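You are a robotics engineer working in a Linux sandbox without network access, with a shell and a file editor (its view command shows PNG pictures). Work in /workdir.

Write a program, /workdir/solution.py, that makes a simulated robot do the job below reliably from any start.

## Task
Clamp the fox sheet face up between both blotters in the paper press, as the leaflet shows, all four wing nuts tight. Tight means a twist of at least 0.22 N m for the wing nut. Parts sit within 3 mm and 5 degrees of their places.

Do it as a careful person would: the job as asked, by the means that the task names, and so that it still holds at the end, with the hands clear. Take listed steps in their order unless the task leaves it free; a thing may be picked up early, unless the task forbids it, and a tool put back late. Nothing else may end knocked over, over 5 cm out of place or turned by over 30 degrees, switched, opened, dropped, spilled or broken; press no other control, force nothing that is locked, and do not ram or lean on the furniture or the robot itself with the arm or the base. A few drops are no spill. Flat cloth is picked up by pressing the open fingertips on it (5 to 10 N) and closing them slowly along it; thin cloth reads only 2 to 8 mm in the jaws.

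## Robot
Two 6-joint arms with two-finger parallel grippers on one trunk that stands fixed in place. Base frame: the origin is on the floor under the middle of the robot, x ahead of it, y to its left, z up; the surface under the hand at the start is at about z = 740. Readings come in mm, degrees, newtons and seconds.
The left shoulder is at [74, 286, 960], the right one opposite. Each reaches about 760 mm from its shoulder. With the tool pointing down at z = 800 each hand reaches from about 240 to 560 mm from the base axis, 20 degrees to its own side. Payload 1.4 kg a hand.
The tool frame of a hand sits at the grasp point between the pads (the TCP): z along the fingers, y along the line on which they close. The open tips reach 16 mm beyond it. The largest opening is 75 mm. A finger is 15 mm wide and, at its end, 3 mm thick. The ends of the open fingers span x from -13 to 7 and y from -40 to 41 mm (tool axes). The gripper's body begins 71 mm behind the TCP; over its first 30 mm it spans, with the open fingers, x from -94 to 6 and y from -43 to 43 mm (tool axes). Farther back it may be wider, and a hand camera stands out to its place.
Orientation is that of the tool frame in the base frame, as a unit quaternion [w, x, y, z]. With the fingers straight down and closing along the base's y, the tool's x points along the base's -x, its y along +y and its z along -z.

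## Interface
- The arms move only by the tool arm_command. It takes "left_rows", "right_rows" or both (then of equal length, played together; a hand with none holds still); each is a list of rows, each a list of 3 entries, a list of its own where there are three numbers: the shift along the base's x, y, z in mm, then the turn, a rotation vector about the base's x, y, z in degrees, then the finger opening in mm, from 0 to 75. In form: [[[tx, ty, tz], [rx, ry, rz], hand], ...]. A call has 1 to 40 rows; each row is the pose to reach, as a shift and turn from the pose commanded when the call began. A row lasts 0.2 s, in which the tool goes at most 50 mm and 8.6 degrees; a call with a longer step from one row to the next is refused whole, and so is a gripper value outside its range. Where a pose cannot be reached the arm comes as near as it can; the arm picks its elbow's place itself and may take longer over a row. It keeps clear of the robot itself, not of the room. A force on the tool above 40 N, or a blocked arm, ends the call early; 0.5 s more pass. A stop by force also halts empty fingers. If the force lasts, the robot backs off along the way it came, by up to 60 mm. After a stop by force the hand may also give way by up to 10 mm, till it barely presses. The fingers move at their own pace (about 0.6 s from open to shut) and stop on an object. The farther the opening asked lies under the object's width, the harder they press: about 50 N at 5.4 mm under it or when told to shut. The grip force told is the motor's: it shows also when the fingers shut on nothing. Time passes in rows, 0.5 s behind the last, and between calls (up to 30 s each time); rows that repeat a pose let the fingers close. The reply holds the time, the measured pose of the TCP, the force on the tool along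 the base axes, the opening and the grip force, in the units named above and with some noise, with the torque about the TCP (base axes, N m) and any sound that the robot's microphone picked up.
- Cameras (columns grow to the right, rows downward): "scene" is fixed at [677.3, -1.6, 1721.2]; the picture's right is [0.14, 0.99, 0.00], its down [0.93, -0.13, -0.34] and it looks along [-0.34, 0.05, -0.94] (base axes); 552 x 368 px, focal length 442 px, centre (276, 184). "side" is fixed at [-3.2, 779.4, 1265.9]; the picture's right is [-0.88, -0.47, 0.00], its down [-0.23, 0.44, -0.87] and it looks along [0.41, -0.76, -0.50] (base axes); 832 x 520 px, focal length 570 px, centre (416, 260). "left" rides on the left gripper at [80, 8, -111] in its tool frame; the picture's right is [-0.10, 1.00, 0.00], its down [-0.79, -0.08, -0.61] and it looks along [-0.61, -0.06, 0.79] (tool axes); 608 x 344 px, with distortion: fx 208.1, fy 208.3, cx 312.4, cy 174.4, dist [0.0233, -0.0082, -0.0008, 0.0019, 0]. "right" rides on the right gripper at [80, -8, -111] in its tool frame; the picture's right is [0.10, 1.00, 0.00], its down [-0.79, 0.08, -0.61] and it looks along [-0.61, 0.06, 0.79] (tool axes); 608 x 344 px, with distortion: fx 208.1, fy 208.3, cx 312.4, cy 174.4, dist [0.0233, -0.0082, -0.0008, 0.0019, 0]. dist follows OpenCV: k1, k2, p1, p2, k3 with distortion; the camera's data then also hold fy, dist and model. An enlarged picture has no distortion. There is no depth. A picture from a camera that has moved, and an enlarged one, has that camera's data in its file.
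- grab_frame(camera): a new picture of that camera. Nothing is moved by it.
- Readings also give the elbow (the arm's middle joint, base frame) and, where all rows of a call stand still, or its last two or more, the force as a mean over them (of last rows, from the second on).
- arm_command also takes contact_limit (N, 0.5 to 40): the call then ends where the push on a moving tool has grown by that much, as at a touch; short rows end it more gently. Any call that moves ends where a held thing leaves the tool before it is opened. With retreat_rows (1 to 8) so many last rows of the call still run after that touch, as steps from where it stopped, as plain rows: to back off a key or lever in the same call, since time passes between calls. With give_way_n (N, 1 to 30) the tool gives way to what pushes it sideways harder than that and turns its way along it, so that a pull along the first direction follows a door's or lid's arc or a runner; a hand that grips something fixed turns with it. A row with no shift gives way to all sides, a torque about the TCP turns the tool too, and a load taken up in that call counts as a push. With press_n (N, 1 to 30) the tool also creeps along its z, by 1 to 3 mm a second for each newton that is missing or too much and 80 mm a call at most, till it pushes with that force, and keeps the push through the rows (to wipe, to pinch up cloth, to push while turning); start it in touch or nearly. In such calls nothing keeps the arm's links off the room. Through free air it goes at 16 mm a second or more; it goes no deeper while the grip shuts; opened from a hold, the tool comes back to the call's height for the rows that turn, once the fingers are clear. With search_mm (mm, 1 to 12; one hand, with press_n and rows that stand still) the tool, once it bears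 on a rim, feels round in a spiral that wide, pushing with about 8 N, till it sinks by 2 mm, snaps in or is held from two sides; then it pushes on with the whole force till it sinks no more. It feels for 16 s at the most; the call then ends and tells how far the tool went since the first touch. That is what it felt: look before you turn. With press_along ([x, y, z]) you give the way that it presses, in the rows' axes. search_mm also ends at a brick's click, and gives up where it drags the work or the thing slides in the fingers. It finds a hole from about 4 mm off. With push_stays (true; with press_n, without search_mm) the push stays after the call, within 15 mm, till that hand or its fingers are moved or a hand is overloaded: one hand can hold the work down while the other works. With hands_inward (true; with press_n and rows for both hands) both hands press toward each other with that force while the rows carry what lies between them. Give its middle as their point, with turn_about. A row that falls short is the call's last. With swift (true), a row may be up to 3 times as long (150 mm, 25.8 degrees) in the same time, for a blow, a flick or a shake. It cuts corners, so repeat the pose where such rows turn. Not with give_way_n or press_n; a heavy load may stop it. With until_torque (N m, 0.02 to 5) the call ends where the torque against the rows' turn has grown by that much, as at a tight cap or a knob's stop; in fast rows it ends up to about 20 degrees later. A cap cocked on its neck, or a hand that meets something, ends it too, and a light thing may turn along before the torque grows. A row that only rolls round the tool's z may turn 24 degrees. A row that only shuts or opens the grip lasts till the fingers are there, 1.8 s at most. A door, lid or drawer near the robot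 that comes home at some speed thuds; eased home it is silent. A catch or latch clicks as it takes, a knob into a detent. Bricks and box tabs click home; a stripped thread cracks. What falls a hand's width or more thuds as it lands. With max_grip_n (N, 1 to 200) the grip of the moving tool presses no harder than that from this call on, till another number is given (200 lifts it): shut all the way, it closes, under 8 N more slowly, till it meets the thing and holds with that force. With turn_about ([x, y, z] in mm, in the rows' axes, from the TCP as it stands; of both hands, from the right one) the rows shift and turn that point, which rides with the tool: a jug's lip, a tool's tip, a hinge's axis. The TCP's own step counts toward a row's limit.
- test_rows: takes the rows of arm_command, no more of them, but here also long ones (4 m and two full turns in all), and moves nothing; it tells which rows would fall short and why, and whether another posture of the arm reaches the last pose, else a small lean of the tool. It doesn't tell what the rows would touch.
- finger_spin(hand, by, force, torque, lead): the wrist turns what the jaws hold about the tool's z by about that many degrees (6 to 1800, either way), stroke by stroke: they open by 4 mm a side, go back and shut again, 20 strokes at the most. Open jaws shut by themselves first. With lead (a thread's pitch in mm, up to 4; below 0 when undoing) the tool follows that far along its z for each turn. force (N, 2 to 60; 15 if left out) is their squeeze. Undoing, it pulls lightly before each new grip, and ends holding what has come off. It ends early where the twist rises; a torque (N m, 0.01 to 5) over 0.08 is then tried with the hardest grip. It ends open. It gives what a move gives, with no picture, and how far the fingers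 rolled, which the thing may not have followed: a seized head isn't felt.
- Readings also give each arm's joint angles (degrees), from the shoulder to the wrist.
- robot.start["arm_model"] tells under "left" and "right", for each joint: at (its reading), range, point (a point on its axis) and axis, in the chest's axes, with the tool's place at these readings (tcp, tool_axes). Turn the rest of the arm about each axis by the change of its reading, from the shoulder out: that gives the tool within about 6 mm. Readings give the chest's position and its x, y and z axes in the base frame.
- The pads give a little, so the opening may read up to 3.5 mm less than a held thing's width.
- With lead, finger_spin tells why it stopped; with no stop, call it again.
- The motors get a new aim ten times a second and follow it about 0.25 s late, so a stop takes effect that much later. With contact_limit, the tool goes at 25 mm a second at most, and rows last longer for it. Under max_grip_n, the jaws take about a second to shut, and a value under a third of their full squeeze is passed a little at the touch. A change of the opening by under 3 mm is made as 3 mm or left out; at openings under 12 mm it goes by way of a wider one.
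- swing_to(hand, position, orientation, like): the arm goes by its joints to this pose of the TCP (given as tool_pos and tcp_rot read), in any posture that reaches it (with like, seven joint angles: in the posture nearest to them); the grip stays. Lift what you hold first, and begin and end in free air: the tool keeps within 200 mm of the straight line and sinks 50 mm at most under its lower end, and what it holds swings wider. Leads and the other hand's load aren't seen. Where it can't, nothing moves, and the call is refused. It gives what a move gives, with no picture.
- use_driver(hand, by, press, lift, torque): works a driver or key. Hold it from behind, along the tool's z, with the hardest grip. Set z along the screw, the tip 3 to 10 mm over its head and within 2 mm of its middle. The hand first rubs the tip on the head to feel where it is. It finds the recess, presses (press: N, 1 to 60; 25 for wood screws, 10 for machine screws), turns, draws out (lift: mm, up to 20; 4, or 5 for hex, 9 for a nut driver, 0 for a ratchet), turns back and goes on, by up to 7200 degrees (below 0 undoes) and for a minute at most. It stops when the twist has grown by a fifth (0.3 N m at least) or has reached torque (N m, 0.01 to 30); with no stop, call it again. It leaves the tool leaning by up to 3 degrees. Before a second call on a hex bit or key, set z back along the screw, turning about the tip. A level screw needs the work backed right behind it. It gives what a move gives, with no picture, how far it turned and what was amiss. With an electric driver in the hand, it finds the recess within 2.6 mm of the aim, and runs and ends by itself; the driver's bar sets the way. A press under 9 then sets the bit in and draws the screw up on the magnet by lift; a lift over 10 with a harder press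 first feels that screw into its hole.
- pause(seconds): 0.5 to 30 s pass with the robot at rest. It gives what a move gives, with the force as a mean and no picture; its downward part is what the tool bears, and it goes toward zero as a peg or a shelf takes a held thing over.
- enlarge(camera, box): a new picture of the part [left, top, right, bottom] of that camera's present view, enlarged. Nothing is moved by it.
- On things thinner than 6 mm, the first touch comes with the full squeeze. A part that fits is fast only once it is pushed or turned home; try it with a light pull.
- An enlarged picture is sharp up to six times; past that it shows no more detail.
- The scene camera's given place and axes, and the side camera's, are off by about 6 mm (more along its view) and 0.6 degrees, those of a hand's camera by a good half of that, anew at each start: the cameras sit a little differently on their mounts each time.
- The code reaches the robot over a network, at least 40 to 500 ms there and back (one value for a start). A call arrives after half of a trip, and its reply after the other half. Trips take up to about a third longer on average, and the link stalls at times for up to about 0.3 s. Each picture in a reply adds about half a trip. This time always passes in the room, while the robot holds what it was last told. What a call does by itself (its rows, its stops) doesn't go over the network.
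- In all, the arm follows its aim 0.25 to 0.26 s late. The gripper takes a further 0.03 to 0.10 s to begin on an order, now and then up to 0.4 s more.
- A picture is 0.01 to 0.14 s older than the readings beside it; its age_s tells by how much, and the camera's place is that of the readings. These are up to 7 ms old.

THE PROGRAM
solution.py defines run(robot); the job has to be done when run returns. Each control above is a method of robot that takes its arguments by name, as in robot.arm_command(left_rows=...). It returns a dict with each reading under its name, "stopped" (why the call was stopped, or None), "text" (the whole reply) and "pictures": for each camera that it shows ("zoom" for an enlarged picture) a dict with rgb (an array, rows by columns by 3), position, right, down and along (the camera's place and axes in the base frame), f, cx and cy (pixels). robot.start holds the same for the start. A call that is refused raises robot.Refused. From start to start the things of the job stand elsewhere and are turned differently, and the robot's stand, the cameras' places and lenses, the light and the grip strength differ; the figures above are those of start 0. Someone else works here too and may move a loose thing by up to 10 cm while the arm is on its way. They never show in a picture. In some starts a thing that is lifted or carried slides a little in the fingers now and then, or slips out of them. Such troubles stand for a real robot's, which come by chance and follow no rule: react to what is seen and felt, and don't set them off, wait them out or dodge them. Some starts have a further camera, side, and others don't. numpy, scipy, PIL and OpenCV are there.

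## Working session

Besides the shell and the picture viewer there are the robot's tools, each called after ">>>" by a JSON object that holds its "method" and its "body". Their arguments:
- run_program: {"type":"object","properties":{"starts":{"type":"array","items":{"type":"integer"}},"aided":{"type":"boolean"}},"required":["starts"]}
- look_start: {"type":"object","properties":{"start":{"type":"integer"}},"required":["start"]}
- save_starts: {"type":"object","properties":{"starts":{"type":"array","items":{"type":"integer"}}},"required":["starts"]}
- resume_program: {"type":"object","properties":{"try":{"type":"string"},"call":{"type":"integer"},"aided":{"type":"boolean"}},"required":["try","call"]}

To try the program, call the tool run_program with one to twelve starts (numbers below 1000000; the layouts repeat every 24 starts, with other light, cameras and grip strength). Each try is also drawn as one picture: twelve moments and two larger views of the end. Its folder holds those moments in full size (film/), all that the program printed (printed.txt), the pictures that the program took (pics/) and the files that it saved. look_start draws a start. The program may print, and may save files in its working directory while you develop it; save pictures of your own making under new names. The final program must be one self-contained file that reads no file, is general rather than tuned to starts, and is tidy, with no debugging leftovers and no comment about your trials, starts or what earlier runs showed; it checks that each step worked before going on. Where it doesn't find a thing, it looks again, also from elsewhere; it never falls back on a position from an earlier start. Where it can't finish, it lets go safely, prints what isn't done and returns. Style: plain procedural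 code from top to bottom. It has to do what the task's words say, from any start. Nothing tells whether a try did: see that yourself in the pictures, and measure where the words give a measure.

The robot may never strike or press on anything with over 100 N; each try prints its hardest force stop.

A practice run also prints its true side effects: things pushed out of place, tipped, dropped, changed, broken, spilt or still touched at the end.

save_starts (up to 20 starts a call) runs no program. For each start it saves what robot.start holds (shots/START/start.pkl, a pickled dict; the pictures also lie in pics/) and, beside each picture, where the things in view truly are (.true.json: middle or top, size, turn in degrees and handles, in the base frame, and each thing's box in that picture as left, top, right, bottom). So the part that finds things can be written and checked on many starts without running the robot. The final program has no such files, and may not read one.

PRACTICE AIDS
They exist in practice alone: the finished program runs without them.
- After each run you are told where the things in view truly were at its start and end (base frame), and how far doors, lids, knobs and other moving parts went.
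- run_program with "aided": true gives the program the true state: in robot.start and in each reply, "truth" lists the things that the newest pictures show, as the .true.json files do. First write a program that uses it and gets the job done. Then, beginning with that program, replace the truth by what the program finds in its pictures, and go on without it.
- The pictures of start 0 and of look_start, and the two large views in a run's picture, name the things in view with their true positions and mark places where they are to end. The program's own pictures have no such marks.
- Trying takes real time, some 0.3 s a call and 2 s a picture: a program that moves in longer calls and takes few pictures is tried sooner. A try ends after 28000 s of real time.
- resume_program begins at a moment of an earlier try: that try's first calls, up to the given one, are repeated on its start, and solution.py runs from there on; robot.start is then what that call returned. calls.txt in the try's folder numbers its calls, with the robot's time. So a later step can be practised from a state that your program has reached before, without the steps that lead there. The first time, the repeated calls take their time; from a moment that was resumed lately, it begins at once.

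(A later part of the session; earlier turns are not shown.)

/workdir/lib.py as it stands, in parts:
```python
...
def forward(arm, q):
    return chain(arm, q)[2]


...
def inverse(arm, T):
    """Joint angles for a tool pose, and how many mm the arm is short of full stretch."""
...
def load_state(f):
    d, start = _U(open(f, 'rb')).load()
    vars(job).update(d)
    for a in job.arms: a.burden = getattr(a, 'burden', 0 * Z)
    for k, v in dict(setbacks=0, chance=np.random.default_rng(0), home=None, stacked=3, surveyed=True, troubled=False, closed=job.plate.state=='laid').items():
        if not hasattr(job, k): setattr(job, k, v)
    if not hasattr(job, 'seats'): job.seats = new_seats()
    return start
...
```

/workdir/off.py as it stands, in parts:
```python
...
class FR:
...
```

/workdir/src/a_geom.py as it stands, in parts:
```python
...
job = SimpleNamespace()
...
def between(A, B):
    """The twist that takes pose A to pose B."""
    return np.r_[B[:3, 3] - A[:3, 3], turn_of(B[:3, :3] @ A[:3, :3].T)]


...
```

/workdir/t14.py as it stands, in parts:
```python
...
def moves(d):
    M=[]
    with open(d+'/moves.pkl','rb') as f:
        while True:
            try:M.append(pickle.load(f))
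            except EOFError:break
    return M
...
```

```bash
cd /workdir && cat t14.py; grep -n "settle gave up" runs/046_start*/log.txt | cut -d: -f1 | uniq -c; grep -n "settle gave up\|TROUBLE\|snapshot" runs/046_start56/log.txt | cut -c1-170 | head -60
```

```text
from off import *
import sys,glob
def moves(d):
    M=[]
    with open(d+'/moves.pkl','rb') as f:
        while True:
            try:M.append(pickle.load(f))
            except EOFError:break
    return M
if __name__=='__main__':
  for d in sorted(glob.glob('runs/041_*')):
    M=[m for m in moves(d) if m[0]=='left']
    out=[]
    for j in range(6):
        S,E=[],[]
        for a,b in zip(M,M[1:]):
            name,qs,q,held,F,Tq,gap,opt=b
            if len(qs)!=2 or opt or (held and held>50) or (not held and gap<25): continue
            dq=q[j]-a[2][j]
            if abs(dq)>0.04 and abs(F[2])<5: S.append(np.sign(dq));E.append(qs[-1][j]-q[j])
        S,E=np.array(S),np.array(E)
        p,n=E[S>0],E[S<0]
        out.append('%5.2f%+5.2f~%.2f'%((np.median(p)-np.median(n))/2,(np.median(p)+np.median(n))/2,1.48*np.median(np.abs(np.r_[p-np.median(p),n-np.median(n)]))))
    print(d[-7:],len(S),' '.join(out))
      8 runs/046_start49/log.txt
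     12 runs/046_start50/log.txt
      5 runs/046_start52/log.txt
     15 runs/046_start55/log.txt
     45 runs/046_start56/log.txt
      5 runs/046_start57/log.txt
      2 runs/046_start58/log.txt
     85 runs/046_start59/log.txt
      8 runs/046_start61/log.txt
      3 runs/046_start63/log.txt
      9 runs/046_start64/log.txt
      9 runs/046_start65/log.txt
39:[65 #54] snapshot cal
48:[100 #75] snapshot laid0
83:[185 #143] snapshot laid1
102:[230 #179] settle gave up [-0.77  0.17  0.28  0.13  0.37  0.31]
106:[243 #185] snapshot laid2
111:[252 #191] TROUBLE stack_sheets Trouble('a sheet is not on the base')
112:[252 #191] snapshot trouble191
369:[671 #697] TROUBLE stack_sheets Trouble('a sheet could not be brought to its place')
370:[671 #697] snapshot trouble697
456:[799 #860] snapshot sheets
473:[856 #894] snapshot plate
476:[869 #903] settle gave up [-5.43  0.9  -7.88  0.43  0.43 -0.13]
479:[871 #905] TROUBLE put_washers Trouble('the fingers did not get down beside the part')
480:[871 #905] snapshot trouble905
535:[919 #976] settle gave up [-1.64 -0.63  0.31  0.03 -0.02 -0.02]
557:[964 #1009] settle gave up [ 1.34  0.1   1.82 -0.3  -0.78  0.13]
618:[1054 #1083] settle gave up [-4.71 -2.74 -2.93 -0.63  0.58  0.14]
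636:[1076 #1104] settle gave up [-3.4  -1.98  0.42 -0.09  0.29 -0.37]
648:[1088 #1116] settle gave up [-3.66 -1.22 -0.15 -0.08  0.38  0.08]
672:[1119 #1143] settle gave up [-3.42 -0.82  1.51 -0.    0.11 -0.05]
684:[1131 #1155] settle gave up [-2.66 -0.8   1.85  0.02 -0.22 -0.06]
696:[1143 #1167] settle gave up [-4.48  0.76  1.   -0.09  0.12  0.19]
708:[1155 #1179] settle gave up [-3.5   0.34  1.12 -0.12  0.21  0.31]
722:[1173 #1193] TROUBLE put_washers Trouble('a washer did not stay on its stud')
723:[1173 #1193] snapshot trouble1193
763:[1222 #1248] settle gave up [-3.39 -1.06  1.25 -0.02 -0.09 -0.11]
775:[1233 #1260] settle gave up [-3.58 -0.42  2.05 -0.1  -0.18  0.05]
810:[1274 #1296] settle gave up [-2.74 -0.12  1.5   0.2  -0.19 -0.  ]
856:[1324 #1342] settle gave up [-3.12 -0.66  0.97 -0.14  0.39 -0.05]
879:[1347 #1365] settle gave up [-3.03  0.23  1.83  0.05 -0.06  0.03]
903:[1378 #1391] settle gave up [-3.41 -0.05 -0.47  0.1   0.29 -0.1 ]
915:[1390 #1403] settle gave up [-3.1  -0.42  0.93  0.02  0.08 -0.36]
927:[1401 #1415] settle gave up [-3.5  -1.13 -0.09  0.08  0.06 -0.1 ]
940:[1422 #1431] settle gave up [-5.66 -0.23 -3.76 -0.12  0.85 -0.07]
952:[1434 #1443] settle gave up [-3.51 -0.06  1.31 -0.22 -0.02  0.16]
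964:[1446 #1455] settle gave up [-2.94  0.52 -1.08  0.16  0.06  0.08]
976:[1458 #1467] settle gave up [-3.22 -1.23 -0.28 -0.07  0.46 -0.12]
990:[1478 #1483] settle gave up [ 0.33  0.05  6.94 -0.03 -0.14  0.14]
1001:[1487 #1492] TROUBLE put_washers Trouble('a stud is not where it was seen')
1002:[1487 #1492] snapshot trouble1492
1003:[1497 #1498] settle gave up [-1.02  0.64 10.5   0.8  -0.06 -0.02]
1029:[1532 #1540] settle gave up [ 2.52  0.66 11.29  0.39 -1.09 -0.03]
1047:[1553 #1561] settle gave up [-0.14 -0.35  3.5   0.09 -0.04 -0.02]
1053:[1557 #1566] settle gave up [ 2.01  0.04  5.95  0.07 -0.63  0.09]
1064:[1566 #1575] TROUBLE put_washers Trouble('a stud is not where it was seen')
1065:[1566 #1575] snapshot trouble1575
1066:[1575 #1581] settle gave up [ 0.35 -0.64  9.59  0.87 -0.3  -0.17]
1092:[1608 #1623] settle gave up [-0.71 -1.31 10.4   0.29  0.37 -0.26]
1099:[1623 #1635] settle gave up [ 1.01  0.83  8.3   0.04 -0.58  0.05]
1110:[1631 #1644] TROUBLE put_washers Trouble('a stud is not where it was seen')
1111:[1631 #1644] snapshot trouble1644
1112:[1641 #1650] settle gave up [-0.88  0.32 10.75  0.51 -0.03  0.23]
1138:[1674 #1692] settle gave up [-0.86  0.73 10.39  0.68  0.05 -0.  ]
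1145:[1688 #1704] settle gave up [ 1.39  1.28  7.39  0.12 -0.39  0.19]
1156:[1696 #1713] TROUBLE put_washers Trouble('a stud is not where it was seen')
1157:[1696 #1713] snapshot trouble1713
1158:[1706 #1719] settle gave up [ 0.12 -1.26  9.35  0.56 -0.06 -0.17]
1184:[1740 #1761] settle gave up [-0.33 -0.6   9.86  0.64 -0.15 -0.35]
1191:[1754 #1773] settle gave up [ 1.36  0.76  6.84  0.19 -0.72 -0.03]
1202:[1763 #1782] TROUBLE put_washers Trouble('a stud is not where it was seen')
```

```bash
cd /workdir && cat > t22.py <<'E'
from t14 import *
d=sys.argv[1]; M=moves(d)
np.set_printoptions(precision=2,suppress=True,linewidth=220,floatmode='fixed',sign=' ')
lo,hi,st=int(sys.argv[2]),int(sys.argv[3]),int(sys.argv[4]) if len(sys.argv)>4 else 1
last={}
print(len(M))
for i,m in enumerate(M):
    name,qs,q,held,F,Tq,gap,opt=m
    p=last.get(name); last[name]=q
    if p is None: continue
    if lo<=i<hi and i%st==0: print(i,name[0],'%2d'%(len(qs)-1),'dq',q-p,'e',qs[-1]-q,'F',F.round().astype(int))
E
python3 t22.py runs/046_start56 0 2000 25 | cut -c1-150; sed -n 473,482p runs/046_start56/log.txt | cut -c1-170; grep -n ">>" runs/046_start56/log.txt | cut -c1-200 | head -20
```

```text
1206
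25 r  4 dq [ 0.21  0.97 -0.33 -0.52  0.40  0.80] e [ 0.07  0.46  0.12 -0.99  0.33  0.31] F [-1 -1  0]
50 l  2 dq [ 0.26 -0.16  0.35 -0.22 -0.22 -0.19] e [ 0.64  0.04  1.63 -0.66  0.86 -0.51] F [ 2 -1  3]
75 l  4 dq [-0.30 -0.00  0.01  0.01  0.00  0.10] e [-0.18  1.46 -0.21 -0.66  0.05  0.27] F [-2  0  3]
100 l  5 dq [-0.06  1.79  0.81 -2.59  0.02 -0.00] e [-0.08  1.09  0.07 -0.29 -0.02 -0.06] F [ 0  0  1]
125 l  2 dq [ 0.17  0.02 -0.00 -0.01 -0.01 -0.20] e [ 0.53  0.96 -0.19 -0.09  0.28 -0.49] F [-2 -1  2]
150 l  2 dq [ 0.08 -0.02  0.05 -0.04 -0.11 -0.09] e [ 0.44  1.08 -0.20 -0.68  0.18 -0.38] F [-1  0  4]
175 l  2 dq [ 0.35  0.30 -0.47  0.23 -0.02 -0.30] e [ 0.21  1.31 -1.18  0.32  0.10 -0.24] F [-2 -1  1]
200 l  2 dq [ 0.23  0.09 -0.15  0.06  0.01 -0.21] e [ 0.34  1.64 -1.48  0.37  0.61 -0.22] F [-1  0  1]
225 l  2 dq [ 0.25  0.02  0.03 -0.07 -0.52 -0.20] e [ 0.35  1.21 -0.54 -0.46  0.96 -0.31] F [-2 -1  2]
250 l  2 dq [ 0.26  0.41 -0.80  0.39 -0.11 -0.20] e [ 0.10  1.09 -0.74  0.07  0.71 -0.11] F [-2  0  1]
275 l  2 dq [ 0.12  0.30 -0.53  0.37  0.01 -0.10] e [ 0.29  1.09 -0.43 -0.33  0.75 -0.24] F [-2 -1  1]
300 l  2 dq [ 0.16  0.01  0.02 -0.09  0.02 -0.19] e [ 0.30  1.22 -0.44 -0.36  0.48 -0.33] F [-2  0  1]
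325 l  2 dq [ 0.19  0.37 -0.66  0.26 -0.01 -0.31] e [ 0.20  0.63  0.17 -0.36  0.30 -0.18] F [-2 -1  0]
350 l  2 dq [ 0.40  0.23 -0.45  0.24 -0.10 -0.30] e [ 0.09  0.51  0.65 -0.74  0.86 -0.01] F [-2 -1  1]
375 l  5 dq [ 0.40  0.18 -0.44  0.37 -0.40 -0.50] e [ 0.20  0.73  0.55 -1.31  0.34  0.07] F [-2  0  1]
400 l  2 dq [ 0.47  0.02 -0.08  0.01  0.02 -0.31] e [ 0.08  0.33  0.97 -0.95  0.52 -0.01] F [-3 -1  0]
425 l  2 dq [ 0.15  0.19 -0.34  0.16 -0.01 -0.19] e [ 0.34 -0.25  2.13 -1.72  0.80 -0.23] F [-1  0  0]
450 l  1 dq [-0.04 -0.06  0.72 -0.75 -0.09 -0.00] e [-0.32 -1.32  1.68 -0.76  0.38  0.21] F [ 2  1  0]
475 l 14 dq [-77.35  46.20  -7.64 -23.15   7.32  74.49] e [-0.19 -0.09  0.49 -0.63  0.24  0.45] F [-1  1  0]
500 l  1 dq [ 0.01  0.03  0.03 -0.09  0.01 -0.00] e [-0.39  0.99  1.61 -1.95  0.01  0.34] F [ 0  0  8]
525 l  1 dq [ 0.00  0.00  0.00  0.00  0.00  0.00] e [-0.05 -0.25  1.40 -1.05 -0.23 -0.01] F [ 0  0  0]
550 l  1 dq [-1.12 -0.40  3.33 -3.96  1.69  0.10] e [-0.62 -1.82  1.86 -1.21  0.49  0.64] F [ 0  0  0]
575 l  6 dq [ 3.01 -2.38  3.28  0.23 -0.09 -3.10] e [ 1.64 -0.51  2.59  7.31  5.16 -1.06] F [ 6 -5  1]
600 l  2 dq [ 0.00  0.41 -1.34  1.45 -0.20 -0.00] e [-0.00 -0.41  1.34 -0.30 -0.30  0.00] F [-3  1 -1]
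625 l  2 dq [-0.07  0.69 -1.69  1.22  0.71  0.10] e [ 0.07 -0.69  1.69 -0.15  0.39 -0.10] F [ 0  0  0]
650 l  2 dq [-0.19  0.98 -2.70  1.81  0.30 -0.00] e [ 0.19 -0.98  2.70 -0.92  0.41  0.00] F [-2  0  0]
675 l  1 dq [ 0.31 -0.05  0.13 -0.10  0.00 -0.20] e [ 0.13 -2.07  2.46 -1.16 -0.24 -0.08] F [ 0  0  0]
700 l  1 dq [-0.14 -0.12 -0.14  0.28  0.08  0.00] e [ 0.14  0.12  0.14 -0.28 -0.08 -0.00] F [-2 -1  0]
725 l  1 dq [-0.09 -0.18  0.33 -0.08  0.30  0.00] e [-0.27 -2.53  3.05 -1.69  0.28  0.24] F [ 2  1  0]
750 l  2 dq [ 0.10  0.57 -1.92  1.09 -0.00 -0.00] e [-0.10 -0.57  1.92 -0.69  0.00  0.00] F [-2  0  0]
775 l  2 dq [-0.02  0.28 -1.28  1.13 -0.01  0.01] e [ 0.02 -0.28  1.28 -0.29  0.01 -0.01] F [-3  0  0]
800 l  1 dq [ 0.05 -0.21  0.48 -0.42  0.28  0.10] e [-0.08 -1.59  1.55 -0.54  0.41  0.18] F [ 3  1  0]
825 l  2 dq [-0.15  0.67 -2.15  1.75  0.08 -0.00] e [ 0.15 -0.67  2.15 -0.78 -0.08  0.00] F [ 0 -1 -1]
850 l  2 dq [ 0.02  0.58 -1.94  1.36  0.01 -0.01] e [-0.02 -0.58  1.94 -0.77 -0.01  0.01] F [-3 -1  0]
875 l  2 dq [-0.26  1.03 -3.06  2.03 -0.02  0.11] e [ 0.26 -1.03  3.06 -1.37  0.02 -0.11] F [-1  0 -1]
900 l  2 dq [-0.18  1.17 -3.33  2.28  0.31  0.10] e [ 0.18 -1.17  3.33 -1.58  0.40 -0.10] F [-2  0  0]
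925 l  2 dq [ 0.03 -0.28  0.61 -0.40  0.01 -0.00] e [ 0.03 -2.84 11.12 -5.83  0.21 -0.00] F [ 1  0  9]
950 r  1 dq [ 0.13 -0.07  0.13 -0.20  0.12 -0.10] e [-0.06 -0.10 -0.13 -0.16  0.19 -0.03] F [ 1  0  0]
975 l  2 dq [ 0.04  0.19 -0.38  0.33  0.01  0.00] e [-0.04 -0.19  0.38  0.77 -0.01 -0.00] F [-2  0  3]
1000 l  1 dq [ 0.03 -0.00 -0.32  0.28 -0.03  0.01] e [-0.49 -2.97 -0.77  1.97  0.80  0.29] F [ 0  0  0]
1025 l  2 dq [-0.03 -0.01  0.17 -0.02  0.09 -0.10] e [ 0.03  0.01 -0.17  2.56 -0.09  0.10] F [ 0  0  3]
1050 l  1 dq [ 0.05 -0.03 -0.08  0.03 -0.12 -0.40] e [-0.84 -2.91 -0.76  2.17  1.40  0.43] F [ 0 -1  0]
1075 l  1 dq [-0.20 -0.00 -0.13 -0.02 -0.00  0.10] e [-0.98 -2.54 -0.99  2.02  1.25  0.87] F [-1  0 -1]
1100 l  1 dq [ 0.17 -0.04 -0.23  0.13 -0.01 -0.11] e [-0.02 -1.93 -0.84  0.90 -0.16 -0.05] F [ 1 -1 -1]
1125 l 16 dq [-78.03  60.42 -42.86  -9.67  -7.42 -27.49] e [-0.31 -0.51 -1.64  1.10 -0.11 -0.28] F [-1  0  0]
1150 l  2 dq [ 0.22 -0.06  0.12 -0.00 -0.79 -0.00] e [-0.22  0.06 -0.12  5.10  0.79  0.00] F [ 2  0  4]
1175 l 17 dq [111.27 -35.11  -6.13  32.58   4.13   0.49] e [-0.65 -0.80 -3.07  3.03  1.32  0.60] F [ 0  0  0]
1200 l  1 dq [-0.04  0.03 -0.01 -0.02 -0.02  0.00] e [-0.43  0.33  0.58 -1.70  0.89  0.04] F [ 0  0  9]
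[856 #894] snapshot plate
[856 #894] WASHER left [479.85 332.41 752.07] 80 11 2 -23.95
[862 #896] 374_look [-0.    3.99  0.51  1.11  0.06 -4.29] 0.92
[869 #903] settle gave up [-5.43  0.9  -7.88  0.43  0.43 -0.13]
[869 #904] 375_look [ 0.36  0.05 -1.   -0.2  -0.02 -2.13] 0.88
[871 #905] down [ 6.27 -0.47 19.27 -0.34 -0.68 -0.19] [-2.8  0.5 13.3]
[871 #905] TROUBLE put_washers Trouble('the fingers did not get down beside the part')
[871 #905] snapshot trouble905
[884 #915] 376_plate [550. 202. 762.] 0.85
[884 #916] 377_census 0 0.00
989:[1475 #1479]    >> arm_command left hand out of reach, approached as far as the arm can: row 4 (row 4: the arm can't take that pose from this posture; short by 6.0 mm and 0.0 degrees)
```

```bash
cd /workdir && cat > t22.py <<'E'
from t14 import *
d=sys.argv[1]; M=moves(d)
np.set_printoptions(precision=1,suppress=True,linewidth=220,floatmode='fixed',sign=' ')
lo,hi,st=int(sys.argv[2]),int(sys.argv[3]),int(sys.argv[4]) if len(sys.argv)>4 else 1
job.robot=FR();job.robot.start=load_state(d+'/state_cal.pkl')
A={a.name:a for a in job.arms}
print(len(M))
for i,m in enumerate(M):
    name,qs,q,held,F,Tq,gap,opt=m
    a=A[name]
    if lo<=i<hi and (i%st==0 if st else abs(abs(q[0])-85)<2):
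        print(i,name[0],'%2d'%(len(qs)-1),'q',q.round().astype(int),'minJ3 %.0f'%qs[:,2].min(),'spare %.0f'%min(inverse(a,forward(a,c))[1] for c in qs),'d',between(forward(a,q),forward(a,qs[-1])),'F',F.round().astype(int))
E
python3 t22.py runs/046_start56 0 2000 0 | cut -c1-150; python3 t22.py runs/046_start56 100 960 30 | cut -c1-150
```

```text
1206
0 l 12 q [ 85  -5   5 -20   0   0] minJ3 5 spare 124 d [-0.2  0.2  0.9  0.4 -0.3  0.5] F [ 0  1  1]
1 r 12 q [-85  -5   5 -20   0   0] minJ3 5 spare 123 d [-0.4 -3.1  6.5 -1.7 -0.4 -0.5] F [ 0  0  0]
7 l 15 q [ 85  -5   5 -20   0   0] minJ3 -30 spare 41 d [-2.6 -2.9  0.3 -0.2  0.7  0.2] F [ 1  1  0]
28 r 28 q [-85  -5   5 -21   0   0] minJ3 -17 spare 68 d [-3.6  3.9 -0.2  0.6  0.5  0.2] F [ 1 -1  1]
41 l 16 q [ 85  -5   5 -20   0   0] minJ3 -26 spare 49 d [-3.4 -3.0  0.5 -0.4  0.5  0.3] F [ 0  1  0]
55 l 17 q [ 85  -5   5 -20   0   0] minJ3 -31 spare 39 d [-3.8 -3.0 -1.1 -0.3  0.6  0.2] F [ 1  2  1]
71 r 29 q [-85  -6   5 -21   0   0] minJ3 -19 spare 64 d [-2.6  3.1 -0.2  0.6  0.5  0.0] F [ 0  0  0]
83 l 17 q [ 85  -5   5 -20   0   0] minJ3 -28 spare 45 d [-3.3 -5.8 -0.6 -0.5  0.3  0.8] F [ 0  0  1]
98 r 27 q [-85  -5   5 -21   0   0] minJ3 -15 spare 71 d [-3.5  5.4  2.3  0.5  0.5  0.3] F [ 0 -1  0]
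106 r  1 q [-85  -5   5 -21   0   0] minJ3 5 spare 125 d [-0.4 -0.6  1.2 -0.3 -0.0 -0.0] F [ 0  0  0]
107 r  1 q [-85  -5   6 -21   0  -1] minJ3 5 spare 125 d [-0.3 -0.6  1.2 -0.3  0.0  0.0] F [ 0  0  0]
108 l 16 q [ 85  -5   5 -20   0   0] minJ3 -25 spare 50 d [-3.7 -5.9 -0.7 -0.5  0.5  0.3] F [ 0  1  0]
145 l 17 q [ 85  -5   5 -20   0   0] minJ3 -37 spare 30 d [-3.5 -3.7 -0.9 -0.5  0.7  0.2] F [ 0  1  1]
182 l 17 q [ 85  -5   4 -20   0   0] minJ3 -36 spare 31 d [-1.6 -5.1 -1.7 -0.4  0.7  0.1] F [ 0  2  0]
219 l 17 q [ 85  -5   6 -20   0   0] minJ3 -39 spare 28 d [-2.7 -2.5  2.5 -0.0  0.6  0.2] F [ 0  1  0]
256 l 17 q [ 85  -5   5 -21   0   0] minJ3 -39 spare 27 d [-4.1 -5.5  0.3 -0.6  0.5  0.4] F [ 0  1  1]
293 l 17 q [ 85  -5   5 -20   0   0] minJ3 -40 spare 26 d [-3.7 -6.8  0.0 -0.6  0.5  0.4] F [ 0  1  1]
330 l 17 q [ 85  -5   5 -20   0   0] minJ3 -41 spare 24 d [-5.0 -6.5  1.0 -0.4  0.5  0.2] F [ 0  0  0]
367 l 17 q [ 84  -5   5 -20   0   0] minJ3 -42 spare 22 d [-6.4 -5.9  0.4 -0.5  0.6  0.4] F [ 1  1  2]
368 l  1 q [ 84  -5   5 -20   0   0] minJ3 5 spare 124 d [-1.6 -0.1  0.2  0.0  0.1  0.1] F [ 0 -1 -1]
369 l  1 q [ 84  -5   5 -20   0   0] minJ3 5 spare 124 d [-1.7 -0.1  0.2  0.0  0.1  0.1] F [ 0  0  0]
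370 r  1 q [-85  -5   6 -21   0  -1] minJ3 5 spare 125 d [ 0.1 -0.9  1.2 -0.4 -0.2 -0.1] F [ 1  0  0]
371 r  1 q [-85  -5   6 -21   0  -1] minJ3 6 spare 126 d [ 0.1 -0.9  1.2 -0.4 -0.2 -0.1] F [ 0  1  0]
408 l 17 q [ 85  -5   5 -21   0   0] minJ3 -45 spare 19 d [-4.9 -5.0  0.8 -0.5  0.7  0.2] F [ 0  0  1]
445 l 17 q [ 84  -4   4 -20   0   1] minJ3 -42 spare 23 d [-7.0 -7.6 -0.9 -0.6  0.6 -0.1] F [ 0  2  1]
474 l 18 q [ 84  -5   5 -21   0   1] minJ3 -10 spare 84 d [-6.5 -5.4  1.5 -0.6 -0.1 -0.2] F [ 0  0 -1]
487 r  1 q [-84  -5   6 -21   0  -1] minJ3 6 spare 126 d [-0.1 -1.1  1.0 -0.4 -0.3 -0.0] F [-1  1  0]
488 r  1 q [-84  -5   6 -21   0  -1] minJ3 6 spare 126 d [-0.1 -1.1  1.0 -0.4 -0.3 -0.0] F [ 0  0  0]
489 l 14 q [ 84  -5   5 -21   1   1] minJ3 -5 spare 96 d [-5.8 -5.8 -2.2 -0.8 -0.2 -0.2] F [ 0  1  1]
580 l 13 q [ 84  -5   5 -20   0   1] minJ3 5 spare 124 d [-5.2 -0.7  4.6  0.8  0.2  0.8] F [ 0  0 -1]
690 r  1 q [-84  -5   6 -22   0  -1] minJ3 5 spare 126 d [ 0.2 -0.8  1.3 -0.4 -0.2 -0.1] F [ 0  0 -1]
691 r  1 q [-84  -5   6 -22   0  -1] minJ3 5 spare 126 d [ 0.2 -0.8  1.3 -0.4 -0.1 -0.0] F [ 0  0  0]
692 l 15 q [ 83  -6   6 -21   1   1] minJ3 -45 spare 19 d [-8.7 -4.5  1.5 -0.5  0.2  0.6] F [ 0  1  0]
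950 r  1 q [-84  -5   6 -22   0  -1] minJ3 5 spare 126 d [ 0.3 -0.9  1.3 -0.4 -0.2 -0.0] F [ 1  0  0]
951 r  1 q [-84  -5   6 -22   0  -1] minJ3 6 spare 126 d [ 0.3 -0.9  1.3 -0.4 -0.2 -0.0] F [ 0  0  0]
952 l 11 q [ 85  -5   7 -23  -1   0] minJ3 4 spare 122 d [-1.1 -4.7 16.0  0.6  1.0  0.7] F [ 0  0  0]
1002 r  1 q [-84  -5   6 -22   0  -1] minJ3 6 spare 126 d [ 0.5 -0.9  1.3 -0.4 -0.2  0.0] F [ 1  0  0]
1003 r  1 q [-84  -5   6 -22   0  -1] minJ3 6 spare 126 d [ 0.5 -0.9  1.3 -0.4 -0.2  0.0] F [ 0  0  0]
1004 l 11 q [ 85  -5   8 -22  -1   0] minJ3 4 spare 122 d [-0.0 -2.5 20.2  1.6  0.8  0.5] F [ 1 -1 -1]
1042 r  1 q [-84  -5   6 -22   0  -1] minJ3 6 spare 126 d [ 0.5 -0.9  1.3 -0.4 -0.2  0.0] F [-1  0 -1]
1043 r  1 q [-84  -5   6 -22   0  -1] minJ3 6 spare 126 d [ 0.5 -0.9  1.3 -0.4 -0.2  0.0] F [ 0  0  0]
1044 l 11 q [ 86  -5   7 -23  -1  -1] minJ3 4 spare 122 d [ 1.3 -5.0 17.4  0.7  0.9  0.6] F [ 1  1  0]
1082 r  1 q [-84  -5   6 -22   0  -1] minJ3 6 spare 126 d [ 0.5 -0.9  1.3 -0.4 -0.2  0.0] F [ 0  0 -1]
1083 r  1 q [-84  -5   6 -22   0  -1] minJ3 6 spare 126 d [ 0.5 -0.9  1.3 -0.4 -0.2  0.0] F [ 0  0  0]
1084 l 11 q [ 86  -6   8 -22  -1   0] minJ3 4 spare 122 d [-0.4 -2.8 15.9  0.6  1.1  0.6] F [ 0  0  1]
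1122 r  1 q [-84  -5   6 -22   0  -1] minJ3 6 spare 126 d [ 0.5 -0.9  1.3 -0.4 -0.2  0.0] F [ 0  0  0]
1123 r  1 q [-84  -5   6 -22   0  -1] minJ3 6 spare 126 d [ 0.5 -0.9  1.3 -0.4 -0.2  0.0] F [ 0  0  0]
1124 l 11 q [ 86  -5   7 -22  -1   0] minJ3 4 spare 122 d [ 0.7 -5.1 18.7  1.4  0.8  0.6] F [ 0 -1 -1]
1173 r  1 q [-84  -5   6 -22   0  -1] minJ3 6 spare 126 d [ 0.5 -0.9  1.3 -0.4 -0.2  0.0] F [ 0  0  0]
1174 r  1 q [-84  -5   6 -22   0  -1] minJ3 6 spare 126 d [ 0.5 -0.9  1.3 -0.4 -0.2  0.0] F [ 0  0  0]
1175 l 17 q [ 85  -5   7 -22  -1   0] minJ3 4 spare 122 d [-0.5 -4.2 16.9  0.9  0.9  0.4] F [ 0  0  0]
1205 l 17 q [ 86  -5   8 -22  -1  -1] minJ3 -6 spare 94 d [ 0.8 -6.2 16.0  0.7  1.0  0.4] F [ 0  0  0]
1206
120 l  2 q [ -2  58 -29 -40  -5  42] minJ3 -29 spare 43 d [-0.3  4.6 -7.8  0.4  0.5 -0.0] F [-1  0  1]
150 l  2 q [ -3  57 -27 -41  -4  45] minJ3 -27 spare 47 d [ 1.1  4.5 -8.1  0.3  0.2  0.1] F [-1  0  4]
180 l  1 q [  4  60 -33 -38  -5  38] minJ3 -35 spare 33 d [-0.4  0.3 -4.2 -0.0  0.2  0.0] F [ 2  0  2]
210 l  2 q [  3  60 -33 -38  -5  39] minJ3 -34 spare 34 d [ 0.9  5.3 -7.0  0.4  0.6  0.2] F [-1  0  0]
240 l  2 q [  1  59 -31 -38  -5  41] minJ3 -32 spare 39 d [ 1.1  5.6 -7.4  0.9  0.3  0.3] F [-3 -1  2]
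270 l  2 q [  0  58 -29 -40  -5  42] minJ3 -30 spare 42 d [ 1.1  5.5 -8.1  0.9  0.3  0.1] F [-2  0  1]
300 l  2 q [ -2  58 -28 -40  -4  44] minJ3 -29 spare 43 d [ 0.5  4.1 -8.6  0.5  0.4  0.1] F [-2  0  1]
330 l 17 q [ 85  -5   5 -20   0   0] minJ3 -41 spare 24 d [-5.0 -6.5  1.0 -0.4  0.5  0.2] F [ 0  0  0]
360 l  2 q [  3  62 -37 -36  -5  39] minJ3 -36 spare 32 d [-1.4  2.7 -6.5  0.5  0.3  0.1] F [-2 -1  0]
390 l  2 q [  1  61 -35 -37  -5  41] minJ3 -33 spare 36 d [-1.9  3.9 -8.0  0.8  0.3  0.3] F [-2  0  1]
420 l  2 q [ -1  60 -32 -38  -5  43] minJ3 -31 spare 40 d [-1.7  4.2 -8.0  0.7 -0.0  0.1] F [-2 -1  1]
450 l  1 q [ 20  54 -18 -63 -11 -18] minJ3 -17 spare 67 d [-1.9 -2.9  3.8  0.4 -0.3  0.0] F [ 2  1  0]
480 l  1 q [  7  43  -1 -49   7  70] minJ3 1 spare 114 d [-10.7   3.5 -17.8   0.9   1.5   1.2] F [ 0  0  7]
510 l  1 q [-23  40  -7 -47  -7 -20] minJ3 -10 spare 85 d [-4.7 -5.0  3.6  0.2 -0.6 -0.4] F [ 2 -1 -1]
540 l  2 q [ -1  34   1 -47  -5  -2] minJ3 1 spare 113 d [-3.6 -1.6 -1.7 -0.5  0.6 -0.1] F [-2  0 -1]
570 l  8 q [  0  30  14 -61  -5  -5] minJ3 9 spare 137 d [-28.0  12.9  -0.4   2.8   4.8   1.3] F [ 4 -2  0]
600 l  2 q [ 10  58 -42 -28  -4  -2] minJ3 -41 spare 24 d [-3.6 -1.6 -2.5 -0.4  0.6 -0.1] F [-3  1 -1]
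630 l  2 q [  9  60 -45 -28  -4  -1] minJ3 -44 spare 21 d [-4.5 -0.7 -4.7 -0.1  0.9 -0.0] F [-2 -1  1]
660 l  2 q [  9  64 -55 -21  -3  -1] minJ3 -53 spare 11 d [-5.0  2.9 -4.2  0.5  0.9  0.2] F [-2 -1  0]
690 r  1 q [-84  -5   6 -22   0  -1] minJ3 5 spare 126 d [ 0.2 -0.8  1.3 -0.4 -0.2 -0.1] F [ 0  0 -1]
720 l  2 q [  9  58 -42 -26 -11 -40] minJ3 -40 spare 25 d [-4.0  0.4 -2.2  0.5  0.7  0.0] F [-2  0 -1]
750 l  2 q [  9  58 -40 -28 -11 -40] minJ3 -38 spare 28 d [-4.5 -1.6 -3.9 -0.1  0.7 -0.1] F [-2  0  0]
780 l  2 q [  8  58 -41 -27 -10 -40] minJ3 -39 spare 27 d [-4.3 -0.7 -4.1 -0.1  0.5 -0.0] F [-2  0 -1]
810 l  1 q [  8  55 -33 -33 -10 -40] minJ3 -31 spare 40 d [-1.3 -1.7  5.3  0.5 -0.8  0.0] F [ 2  1  0]
840 l  2 q [  8  59 -46 -24 -10 -40] minJ3 -44 spare 21 d [-4.7 -0.4 -4.6 -0.1  0.7  0.0] F [-2  0  1]
870 l  2 q [  8  57 -40 -28 -10 -40] minJ3 -39 spare 27 d [-4.0  0.5 -4.6  0.3  0.7  0.1] F [-2 -1 -1]
900 l  2 q [  7  62 -53 -19  -9 -39] minJ3 -49 spare 14 d [-4.7  2.3 -4.8  0.3  0.6  0.2] F [-2  0  0]
930 l  1 q [  7  57 -36 -32 -10 -39] minJ3 -37 spare 30 d [ 2.5 -3.4 18.6 -0.5 -1.1  0.2] F [ 1  0  0]
```

```bash
cd /workdir && for s in 50 59; do echo == $s; grep "TRUE\|PLAN\|_laid\|slide with\|slid \|TOW\|SLIDE\|snapshot [lsp]" runs/046_start$s/log.txt | grep -v "g nut" | sed -e "s/'//g" -e 's/\.0\([],)]\)/\1/g' -e 's/  */ /g' -e 's/, /,/g' | awk '!(/_laid/ && p) {print} {p=/_laid/}' | cut -c1-210 | head -50; done
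```

```text
== 50
[88 #61] PLAN right 36 [-0.41 -0.91 0. ]
[107 #71] TRUE [508,200] -90.00 [(otter,[0,0,-5],0,0)]
[107 #71] snapshot laid0
[107 #72] 028_laid 0 [ 0.6 -1. -0.15] 0.79 120
[123 #81] PLAN right 36 [-0.41 -0.91 0. ]
[144 #93] TRUE [508,200] -90.00 [(otter,[0,0,-5],0,0),(sheet,[0,2,-4],0,0)]
[144 #93] snapshot laid1
[144 #94] 033_laid 1 [0.15 2.3 0.27] 0.97 120
[144 #94] slide with left [ 25. -34.] 0.70 [ 0. 0. -1.] [0.15 2.3 0.27]
[156 #99] 034_laid 1 [0.15 2.3 0.27] 0.99 82
[164 #109] slid [2.4,2.1,1.9,1.4,0.5,-0.8] [ 0.15 -1. 0.27]
[174 #113] TRUE [508,200] -90.00 [(otter,[0,0,-5],0,0),(otter,[25,-317,39],0,87),(sheet,[0,-1,-4],0,0)]
[174 #114] 040_laid 1 [ 0.45 -1. 0.36] 0.99 120
[193 #125] PLAN right 36 [-0.41 -0.91 0.01]
[214 #138] TRUE [508,200] -90.00 [(otter,[0,0,-5],0,0),(otter,[-1,11,-2],0,0),(sheet,[0,-1,-4],0,0)]
[214 #138] snapshot laid2
[214 #139] 046_laid 2 [-1.3 10.6 -0.42] 0.88 120
[214 #139] slide with left [ 0. -34.] 0.34 [ 0. 0. -1.] [-1.3 10.6 -0.42]
[226 #144] 047_laid 2 [-1.3 10.75 -0.33] 0.96 55
[240 #160] slid [10.9,10.7,10,6.5,2.3,1.7,1.2,1,-1.5] [ 4.05 -0.95 -0.21]
[250 #164] TRUE [508,200] -90.00 [(otter,[0,-1,-5],0,0),(otter,[4,-1,-2],0,0),(sheet,[0,-1,-4],0,0)]
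[250 #165] 056_laid 2 [ 4.05 -1.1 -0.12] 0.77 120
[250 #165] slide with left [-25. 0.] 0.56 [ 0. 0. -1.] [ 4.05 -1.1 -0.12]
[261 #170] 057_laid 2 [ 4.05 -1.1 -0.12] 0.89 57
[275 #188] slid [4.2,4.2,4.2,4.2,4.2,4,3.3,1.8,0.9,-4.3] [-3.95 1.95 -0.06]
[283 #192] TRUE [508,200] -90.00 [(otter,[0,-1,-5],0,0),(otter,[-4,2,-2],0,0),(sheet,[0,-1,-4],0,0)]
[283 #193] 067_laid 2 [-3.95 1.8 -0.15] 0.96 120
[283 #193] slide with left [-50. 17.] 0.20 [ 0.4 -0.07 -0.91] [-3.95 1.8 -0.15]
[293 #198] 068_laid 2 [-3.35 1.8 -0.06] 0.75 71
[298 #204] slid [3.8,2.4,0.7,-0.2] [ 0.75 0.95 -0.66]
[306 #208] TRUE [508,200] -90.00 [(otter,[0,-1,-5],0,0),(otter,[1,0,-2],0,0),(sheet,[0,-1,-4],0,0)]
[306 #209] 072_laid 2 [ 1. 0.65 -0.6 ] 0.84 120
[306 #210] TRUE [508,200] -90.00 [(otter,[0,-1,-5],0,0),(otter,[1,0,-2],0,0),(sheet,[0,-1,-4],0,0)]
[306 #210] snapshot sheets
[306 #210] PLAN left [ 0.77 0. -0.64]
[347 #232] TRUE [508,200] -90.00 [(plate,[21,-3,48],1,0)]
[441 #292] TRUE [524,199] -90.00 [(otter,[0,0,-5],0,0),(otter,[4,1,-2],0,0),(plate,[1,1,18],0,0)]
[441 #292] snapshot plate
[586 #402] TOW left 1 [-110. 75. 0.] [-108.74 76.7 0. 0. 0. 0.98] 12.00
[614 #418] TRUE [419,279] -84.00 [(otter,[0,0,-5],0,0),(otter,[4,2,-2],-1,0),(plate,[1,1,18],0,0)]
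[690 #478] TRUE [419,279] -84.00 [(otter,[0,0,-5],0,0),(otter,[4,2,-2],-1,0),(plate,[1,1,18],0,0),(asher,[-89,-85,15],53,0),(asher,[-105,64,15],37,0),(asher,[105,-63,15],34,0),(asher,[89,86,15],-21,0)]
[1967 #1029] SLIDE left [ 0.34 0. -0.94] [105.26 -79.67 0. 0. 0. -5.05]
[2000 #1048] TRUE [531,202] -89.00 [(otter,[-1,0,-5],-1,0),(otter,[3,1,-2],-1,0),(plate,[0,1,18],0,0)]
== 59
[82 #60] PLAN right 36 [-0.21 -0.98 -0. ]
[99 #70] TRUE [458,0] -90.00 [(otter,[1,-5,-5],2,0)]
[99 #70] snapshot laid0
[99 #71] 027_laid 0 [ 1. -5. 2.07] 0.85 120
[99 #71] slide with left [-25. -17.] 0.52 [ 0. 0. -1.] [ 1. -5. 2.07]
[113 #76] 028_laid 0 [ 1.15 -5. 2.16] 0.85 91
[122 #90] slid [6.2,6.2,6.1,6.1,6.1,3.5,3.4,-0.5] [2.6 2.15 1.71]
[132 #94] TRUE [458,0] -90.00 [(otter,[3,2,-5],2,0)]
[132 #95] 036_laid 0 [2.6 2.15 1.8 ] 0.86 120
[132 #95] slide with left [-25. -34.] 0.87 [ 0. 0. -1.] [2.6 2.15 1.8 ]
[145 #100] 037_laid 0 [2.6 2.3 1.62] 0.90 95
[158 #122] slid [3.9,3.9,3.9,3.9,3.9,2.3,2.3,1.8,1.8,0.7,0.5,-1.4] [-1.6 -2.05 1.98]
[168 #126] TRUE [458,0] -90.00 [(otter,[-1,-2,-5],2,0)]
[168 #127] 049_laid 0 [-1.75 -2.2 1.71] 0.86 120
[168 #127] slide with right [-50. -34.] 0.49 [ 0. 0. -1.] [-1.75 -2.2 1.71]
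[179 #132] 050_laid 0 [-1.6 -2.2 1.95] 0.84 92
[186 #144] slid [3.9,3.8,3.8,3.8,1.4,1.1,-1.9] [0.85 2.95 1.62]
[193 #148] TRUE [458,0] -90.00 [(otter,[1,3,-5],2,0)]
[193 #149] 057_laid 0 [0.85 2.95 1.62] 0.84 120
[193 #149] slide with right [ 25. -34.] 0.25 [ 0.12 0.08 -0.99] [0.85 2.95 1.62]
[206 #154] 058_laid 0 [1.15 3.1 1.53] 0.85 79
[216 #170] slid [4.3,4.3,4.3,4.3,4.2,3.6,2,1.7,-0.8] [ 0.55 -2.25 1.53]
[226 #174] TRUE [458,0] -90.00 [(otter,[1,-2,-5],2,0)]
[226 #175] 067_laid 0 [ 0.7 -2.25 1.44] 0.81 120
[226 #175] slide with left [-25. -17.] 0.13 [ 0. 0. -1.] [ 0.7 -2.25 1.44]
[240 #180] 068_laid 0 [ 0.7 -2.25 1.53] 0.81 90
[251 #198] slid [3.1,3.1,3.2,3.2,3.2,3.2,3.1,1.1,1.1,-0.1] [1. 1.35 1.5 ]
[261 #202] TRUE [458,0] -90.00 [(otter,[1,1,-5],1,0)]
[261 #203] 078_laid 0 [0.85 1.2 1.68] 0.75 120
[272 #209] PLAN right 36 [-0.21 -0.98 -0. ]
[290 #222] TRUE [458,0] -90.00 [(otter,[1,1,-5],1,0),(otter,[25,-312,39],0,89),(sheet,[1,2,-4],1,0)]
[290 #222] snapshot laid1
[290 #223] 083_laid 1 [1. 2.15 0.93] 0.98 120
[290 #223] slide with left [ 0. -34.] 0.23 [ 0.11 -0.09 -0.99] [1. 2.15 0.93]
[302 #227] 084_laid 1 [1.55 1.6 0.93] 0.99 89
[307 #235] slid [2.5,2.5,1.7,1.1,0.4] [ 0.8 -0.45 0.93]
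[316 #239] TRUE [458,0] -90.00 [(otter,[1,1,-5],1,0),(otter,[25,-312,39],0,89),(sheet,[1,-1,-4],1,0)]
[316 #240] 089_laid 1 [ 1.25 -1. 0.93] 0.99 120
[316 #240] slide with right [-50. -17.] 0.29 [ 0. 0. -1.] [ 1.25 -1. 0.93]
[327 #245] 090_laid 1 [ 1.25 -1. 1.02] 0.95 91
[332 #253] slid [2.4,2.4,2.4,0.6,-0.6] [0.25 1.85 0.78]
[340 #257] TRUE [458,0] -90.00 [(otter,[1,1,-5],2,0),(otter,[25,-311,39],-4,90),(sheet,[0,2,-4],1,0)]
[340 #258] 095_laid 1 [0.25 2. 0.69] 0.99 120
[340 #258] slide with left [ 0. -34.] 0.43 [ 0.11 -0.09 -0.99] [0.25 2. 0.69]
[352 #263] 096_laid 1 [0.25 1.85 0.78] 0.99 91
[357 #271] slid [2,2,1.6,1.3,0.5] [ 1. -0. 0.78]
[367 #275] TRUE [458,0] -90.00 [(otter,[1,1,-5],2,0),(otter,[25,-311,39],15,90),(sheet,[1,0,-4],1,0)]
[367 #276] 101_laid 1 [ 1. -0. 0.78] 0.99 120
[379 #283] PLAN right 36 [-0.21 -0.98 0. ]
[394 #293] TRUE [458,0] -90.00 [(otter,[1,1,-5],2,0),(otter,[1,-5,-2],2,0),(sheet,[1,0,-4],1,0)]
```

```bash
cd /workdir && sed -n '/snapshot sheets/,/snapshot plate/p' runs/046_start50/log.txt | head -90 | sed -e "s/'//g" -e 's/\.0\([],)]\)/\1/g' -e 's/  */ /g' -e 's/, /,/g' | cut -c1-170
```

```text
[306 #210] snapshot sheets
[306 #210] plate room 3.00
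[306 #210] PLAN left [ 0.77 0. -0.64]
[311 #212] 073_plate [-0.11 7.87 2.32 0.57 -0.02 0.13] 0.94
[316 #215] gap 21.60 22.00
[319 #217] 074_inhand [-0.27 -1.63 -0. 0.2 -0.03 0. ] 0.96
[325 #219] 075_plate [-2.12 -1.84 -0. 0. 0. -0.48] 0.91
[331 #224] settle gave up [ 0.86 -0.22 0.6 -0. -0.21 -0.11]
[331 #225] 076_plate [-0.8 0.19 -0. 0. 0. 0. ] 0.94
[331 #225] hover [ 1.77 -0.42 0.61 -0. -0.21 -0.12] [ 0.05 -0.07 0.14 -0.48 0.02 0.07]
[332 #227] 077_plate [-0.09 0.02 -0. 0. 0. 0.01] 0.95
[332 #227] hover [-0.69 0.31 -1.24 0.19 0.46 -0.12] [ 0.05 -0.07 0.14 -0.42 0.02 0.07]
[335 #228] lower 2.34 [-0.1 0. 1. ]
[339 #229] lower 1.71 [-2.4 0.9 1.7]
[343 #230] lower 1.08 [ 0. -0.5 1.7]
[347 #231] lower 0.88 [ 1. -0.5 0.2]
[347 #232] TRUE [508,200] -90.00 [(plate,[21,-3,48],1,0)]
[347 #232] est [23.41 -2.27 30.78 -0.52 -5.83 0.66]
[356 #237] settle gave up [-1.9 1.08 -1.6 0.15 0.57 0.13]
[356 #238] 078_plate [-6.67 1.4 -0.04 0. -0. 1.57] 0.55
[356 #238] hover [ 4.46 -0.24 -1.57 0.14 0.57 -1.45] [ 0.08 -0.04 0.17 0.37 0.17 0.06]
[361 #242] settle gave up [ 2.61 -0.4 1.08 -0.3 -0.46 -0.41]
[361 #243] 079_plate [-3.28 -0.15 -0.02 0. -0. 0.19] 0.56
[361 #243] hover [ 6.14 -0.37 1.06 -0.3 -0.46 -0.6 ] [ 0.22 0.06 -0.02 -0.31 -0.03 -0.11]
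[365 #247] settle gave up [ 4.99 -0.4 2.62 -0.21 -1.11 -0.37]
[365 #248] 080_plate [-0.6 0.29 0. 0. 0. 0.14] 0.53
[365 #248] hover [ 6.19 -0.74 2.45 -0.2 -1.11 -0.51] [ 0.57 0.55 -0.63 -1.35 -0.68 -0.69]
[370 #252] settle gave up [ 4.52 -1.75 4.11 -0.14 -1.31 -0.01]
[370 #253] 081_plate [ 0.31 0.14 -0.01 0. 0. -0.05] 0.57
[370 #253] hover [ 4.92 -1.96 3.9 -0.14 -1.31 0.04] [ 0.49 0.59 -0.8 -1.6 -0.6 -0.8 ]
[374 #254] lower -10.16 [-2.9 -0.7 -0.8]
[374 #254] lower -10.16 [-2.9 -0.7 -0.8]
[379 #256] seat 7.88 [-11.9 2.3 10.2]
[382 #257] seat 7.33 [-16.5 2.4 13.9]
[384 #258] seat 5.16 [-9.2 2. 9.6]
[386 #259] seat 4.70 [-12.3 2.3 11.8]
[396 #264] settle gave up [-7.46 1.96 -5.43 0.38 1.95 0.33]
[396 #265] 082_plate [ 1.34 -1.16 -0.14 0. 0. -0.31] 0.59
[396 #265] hover [-9.87 3.28 -5. 0.39 1.95 0.63] [ 0.36 0.27 -0.33 0.83 -0.2 -0.17]
[400 #269] settle gave up [-5.75 1.58 -5.61 0.24 1.59 0.27]
[400 #270] 083_plate [-0.09 -0.54 0.11 0. -0. -0.14] 0.58
[400 #270] hover [-6.52 2.22 -5.52 0.24 1.59 0.41] [0.36 0.2 0.19 1.6 0.03 0.28]
[405 #274] settle gave up [-5.53 1.93 -5.18 0.26 1.59 0.27]
[405 #275] 084_plate [ 0.56 0.5 0.02 0. -0. 0.1 ] 0.62
[405 #275] hover [-6.95 1.54 -5. 0.26 1.59 0.18] [0.47 0.21 0.47 1.6 0.12 0.58]
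[410 #279] settle gave up [-5.73 1.68 -5.13 0.44 1.76 0.19]
[410 #280] 085_plate [0.45 0.43 0.03 0. 0. 0.06] 0.60
[410 #280] hover [-7.14 1.47 -4.96 0.44 1.76 0.13] [0.39 0.23 0.53 1.6 0.28 0.74]
[413 #281] lower 6.07 [-0.3 -0.3 0.4]
[417 #282] lower 0.57 [ 0.4 0.4 -1.1]
[421 #283] lower -0.34 [-0.2 -0.9 4.1]
[425 #284] lower -20.16 [ 3.5 -1.2 -4.9]
[430 #286] seat 2.72 [-6.5 0.6 6.6]
[432 #287] seat 2.26 [-9.8 1.8 9.9]
[441 #292] TRUE [524,199] -90.00 [(otter,[0,0,-5],0,0),(otter,[4,1,-2],0,0),(plate,[1,1,18],0,0)]
[441 #292] snapshot plate
```

```bash
cd /workdir && sed -n '/snapshot laid2/,$p' runs/046_start59/log.txt | grep "TRUE\|PLAN\|slide with\|slid \|TOW\|SLIDE\|snapshot [lsp]\|TROUBLE\|>>" | grep -v "g nut" | sed -e "s/'//g" -e 's/\.0\([],)]\)/\1/g' -e 's/  */ /g' -e 's/, /,/g' | cut -c1-190 | head -50; grep -i -A14 "at its end\|at the end" runs/046_start59/printed.txt | head -5
```

```text
[394 #293] snapshot laid2
[394 #294] slide with left [-25. -17.] 0.58 [ 0. 0. -1.] [-0.15 -4.85 1.56]
[415 #312] slid [5.8,5.8,5.1,4,2.8,1,0.8,-1.6] [3.15 2.45 1.47]
[425 #316] TRUE [458,0] -90.00 [(otter,[1,1,-5],1,0),(otter,[3,2,-2],2,0),(sheet,[1,0,-4],1,0)]
[425 #317] slide with left [-25. -34.] 0.46 [ 0. 0. -1.] [3.15 2.45 1.47]
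[444 #333] slid [4.4,4.4,4.4,4.2,4.2,3,0.3] [-0.15 -0.35 1.56]
[454 #337] TRUE [458,0] -90.00 [(otter,[1,1,-5],2,0),(otter,[1,0,-2],2,0),(sheet,[1,0,-4],1,0)]
[454 #339] TRUE [458,0] -90.00 [(otter,[1,1,-5],2,0),(otter,[1,0,-2],2,0),(sheet,[1,0,-4],1,0)]
[454 #339] snapshot sheets
[454 #339] PLAN left [ 0.34 0. -0.94]
[502 #371] TRUE [458,0] -90.00 [(otter,[1,1,-5],2,0),(otter,[1,0,-2],2,0),(plate,[1,-1,18],0,0)]
[502 #371] snapshot plate
[645 #479] >> arm_command left hand out of reach,approached as far as the arm can: row 6 (row 6: the arm would meet the robots body; short by 3.0 mm and 0.0 degrees)
[660 #493] TOW left 1 [-80. 120. 0.] [-90.68 107.89 0. 0. 0. -7.5 ] 12.00
[690 #512] TRUE [365,108] -97.00 [(otter,[1,1,-5],2,0),(otter,[1,-1,-2],2,0),(plate,[1,-1,18],0,0)]
[820 #626] TROUBLE put_washers Trouble(a washer or a nut does not go on its stud)
[977 #768] TROUBLE put_washers Trouble(a washer or a nut does not go on its stud)
[1326 #1076] TROUBLE put_washers Trouble(a washer or a nut does not go on its stud)
[1436 #1183] TRUE [365,108] -97.00 [(otter,[1,1,-5],2,0),(otter,[1,-1,-2],1,0),(plate,[1,-1,18],0,0),(asher,[-106,-63,15],-28,0),(asher,[106,63,15],55,0),(asher,[-88,86,15],41,0),(asher,[88,
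[2082 #1492] TROUBLE put_nuts Trouble(a washer or a nut does not go on its stud)
[2113 #1522] TROUBLE put_nuts Trouble(a part is not where it was seen)
[2507 #1763] TROUBLE put_nuts Trouble(the part is no longer in the hand as it was)
[2631 #1871] TROUBLE put_nuts Trouble(a stud is not where it was seen)
[2654 #1897] TOW left 0 [10. 0. 0.] [ 9.09 1.74 0. 0. 0. -0.91] 12.00
[2685 #1917] TRUE [354,121] -100.00 [(otter,[3,4,-5],0,1),(otter,[2,1,-2],0,1),(plate,[-2,0,18],0,1)]
[2685 #1917] TOW left 0 [10. 0. 0.] [ 9.12 1.72 0. 0. 0. -0.9 ] 12.00
[2716 #1938] TRUE [354,121] -100.00 [(otter,[4,4,-5],0,1),(otter,[2,1,-2],0,1),(plate,[-1,0,18],0,1)]
[2716 #1938] TOW left 0 [10. 0. 0.] [ 9.11 1.72 0. 0. 0. -0.9 ] 12.00
[2746 #1959] TRUE [355,121] -100.00 [(otter,[3,4,-5],0,1),(otter,[2,1,-2],0,1),(plate,[-2,0,18],0,1)]
[2746 #1959] TOW left 0 [10. 0. 0.] [ 9.12 1.72 0. 0. 0. -0.9 ] 12.00
[2776 #1980] TRUE [355,121] -100.00 [(otter,[4,4,-5],0,1),(otter,[2,1,-2],0,1),(plate,[-1,0,18],0,1)]
[2991 #2110] TROUBLE put_nuts Trouble(a washer or a nut does not go on its stud)
[3290 #2324] TROUBLE put_nuts Trouble(a washer or a nut does not go on its stud)
[3312 #2349] TOW left 0 [10. 0. 0.] [ 9.12 1.72 0. 0. 0. -0.9 ] 12.00
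[3342 #2368] TRUE [354,124] -101.00 [(otter,[3,4,-5],0,1),(otter,[1,-1,-2],0,1),(plate,[-2,-1,18],0,1)]
[3342 #2368] TOW left 0 [10. 0. 0.] [ 9.17 1.68 0. 0. 0. -0.87] 12.00
[3372 #2389] TRUE [371,122] -103.00 [(otter,[4,4,-5],0,1),(otter,[1,0,-2],1,1),(plate,[-2,-1,18],0,1)]
[3756 #2595] >> arm_command stopped in row 33 (left hand): the torque grew by the amount asked; the commanded pose is now the measured one
[3805 #2616] >> arm_command stopped in row 36 (left hand): the torque grew by the amount asked; the commanded pose is now the measured one
[3846 #2634] >> arm_command stopped in row 28 (left hand): the torque grew by the amount asked; the commanded pose is now the measured one
[3859 #2645] >> arm_command stopped in row 12 (left hand): the torque grew by the amount asked; the commanded pose is now the measured one
[3879 #2655] >> arm_command stopped in row 31 (left hand): the torque grew by the amount asked; the commanded pose is now the measured one
[3895 #2666] >> arm_command stopped in row 13 (left hand): the torque grew by the amount asked; the commanded pose is now the measured one
[3913 #2678] >> arm_command stopped in row 15 (left hand): the torque grew by the amount asked; the commanded pose is now the measured one
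[3928 #2691] >> arm_command stopped in row 12 (left hand): the torque grew by the amount asked; the commanded pose is now the measured one
[3932 #2696] SLIDE left [ 0.42 0. -0.91] [ 87.5 -122.9 0. 0. 0. 12.22]
[3969 #2717] TRUE [461,1] -95.00 [(otter,[3,5,-5],0,1),(otter,[2,0,-2],0,1),(plate,[-1,0,18],0,1)]
[3969 #2717] SLIDE left [ 0.42 0. -0.91] [-3.61 -0.97 0. 0. 0. 5.02]
[3990 #2729] TRUE [455,-4] -91.00 [(otter,[3,5,-5],0,1),(otter,[2,0,-2],0,1),(plate,[0,-1,18],0,1)]
```

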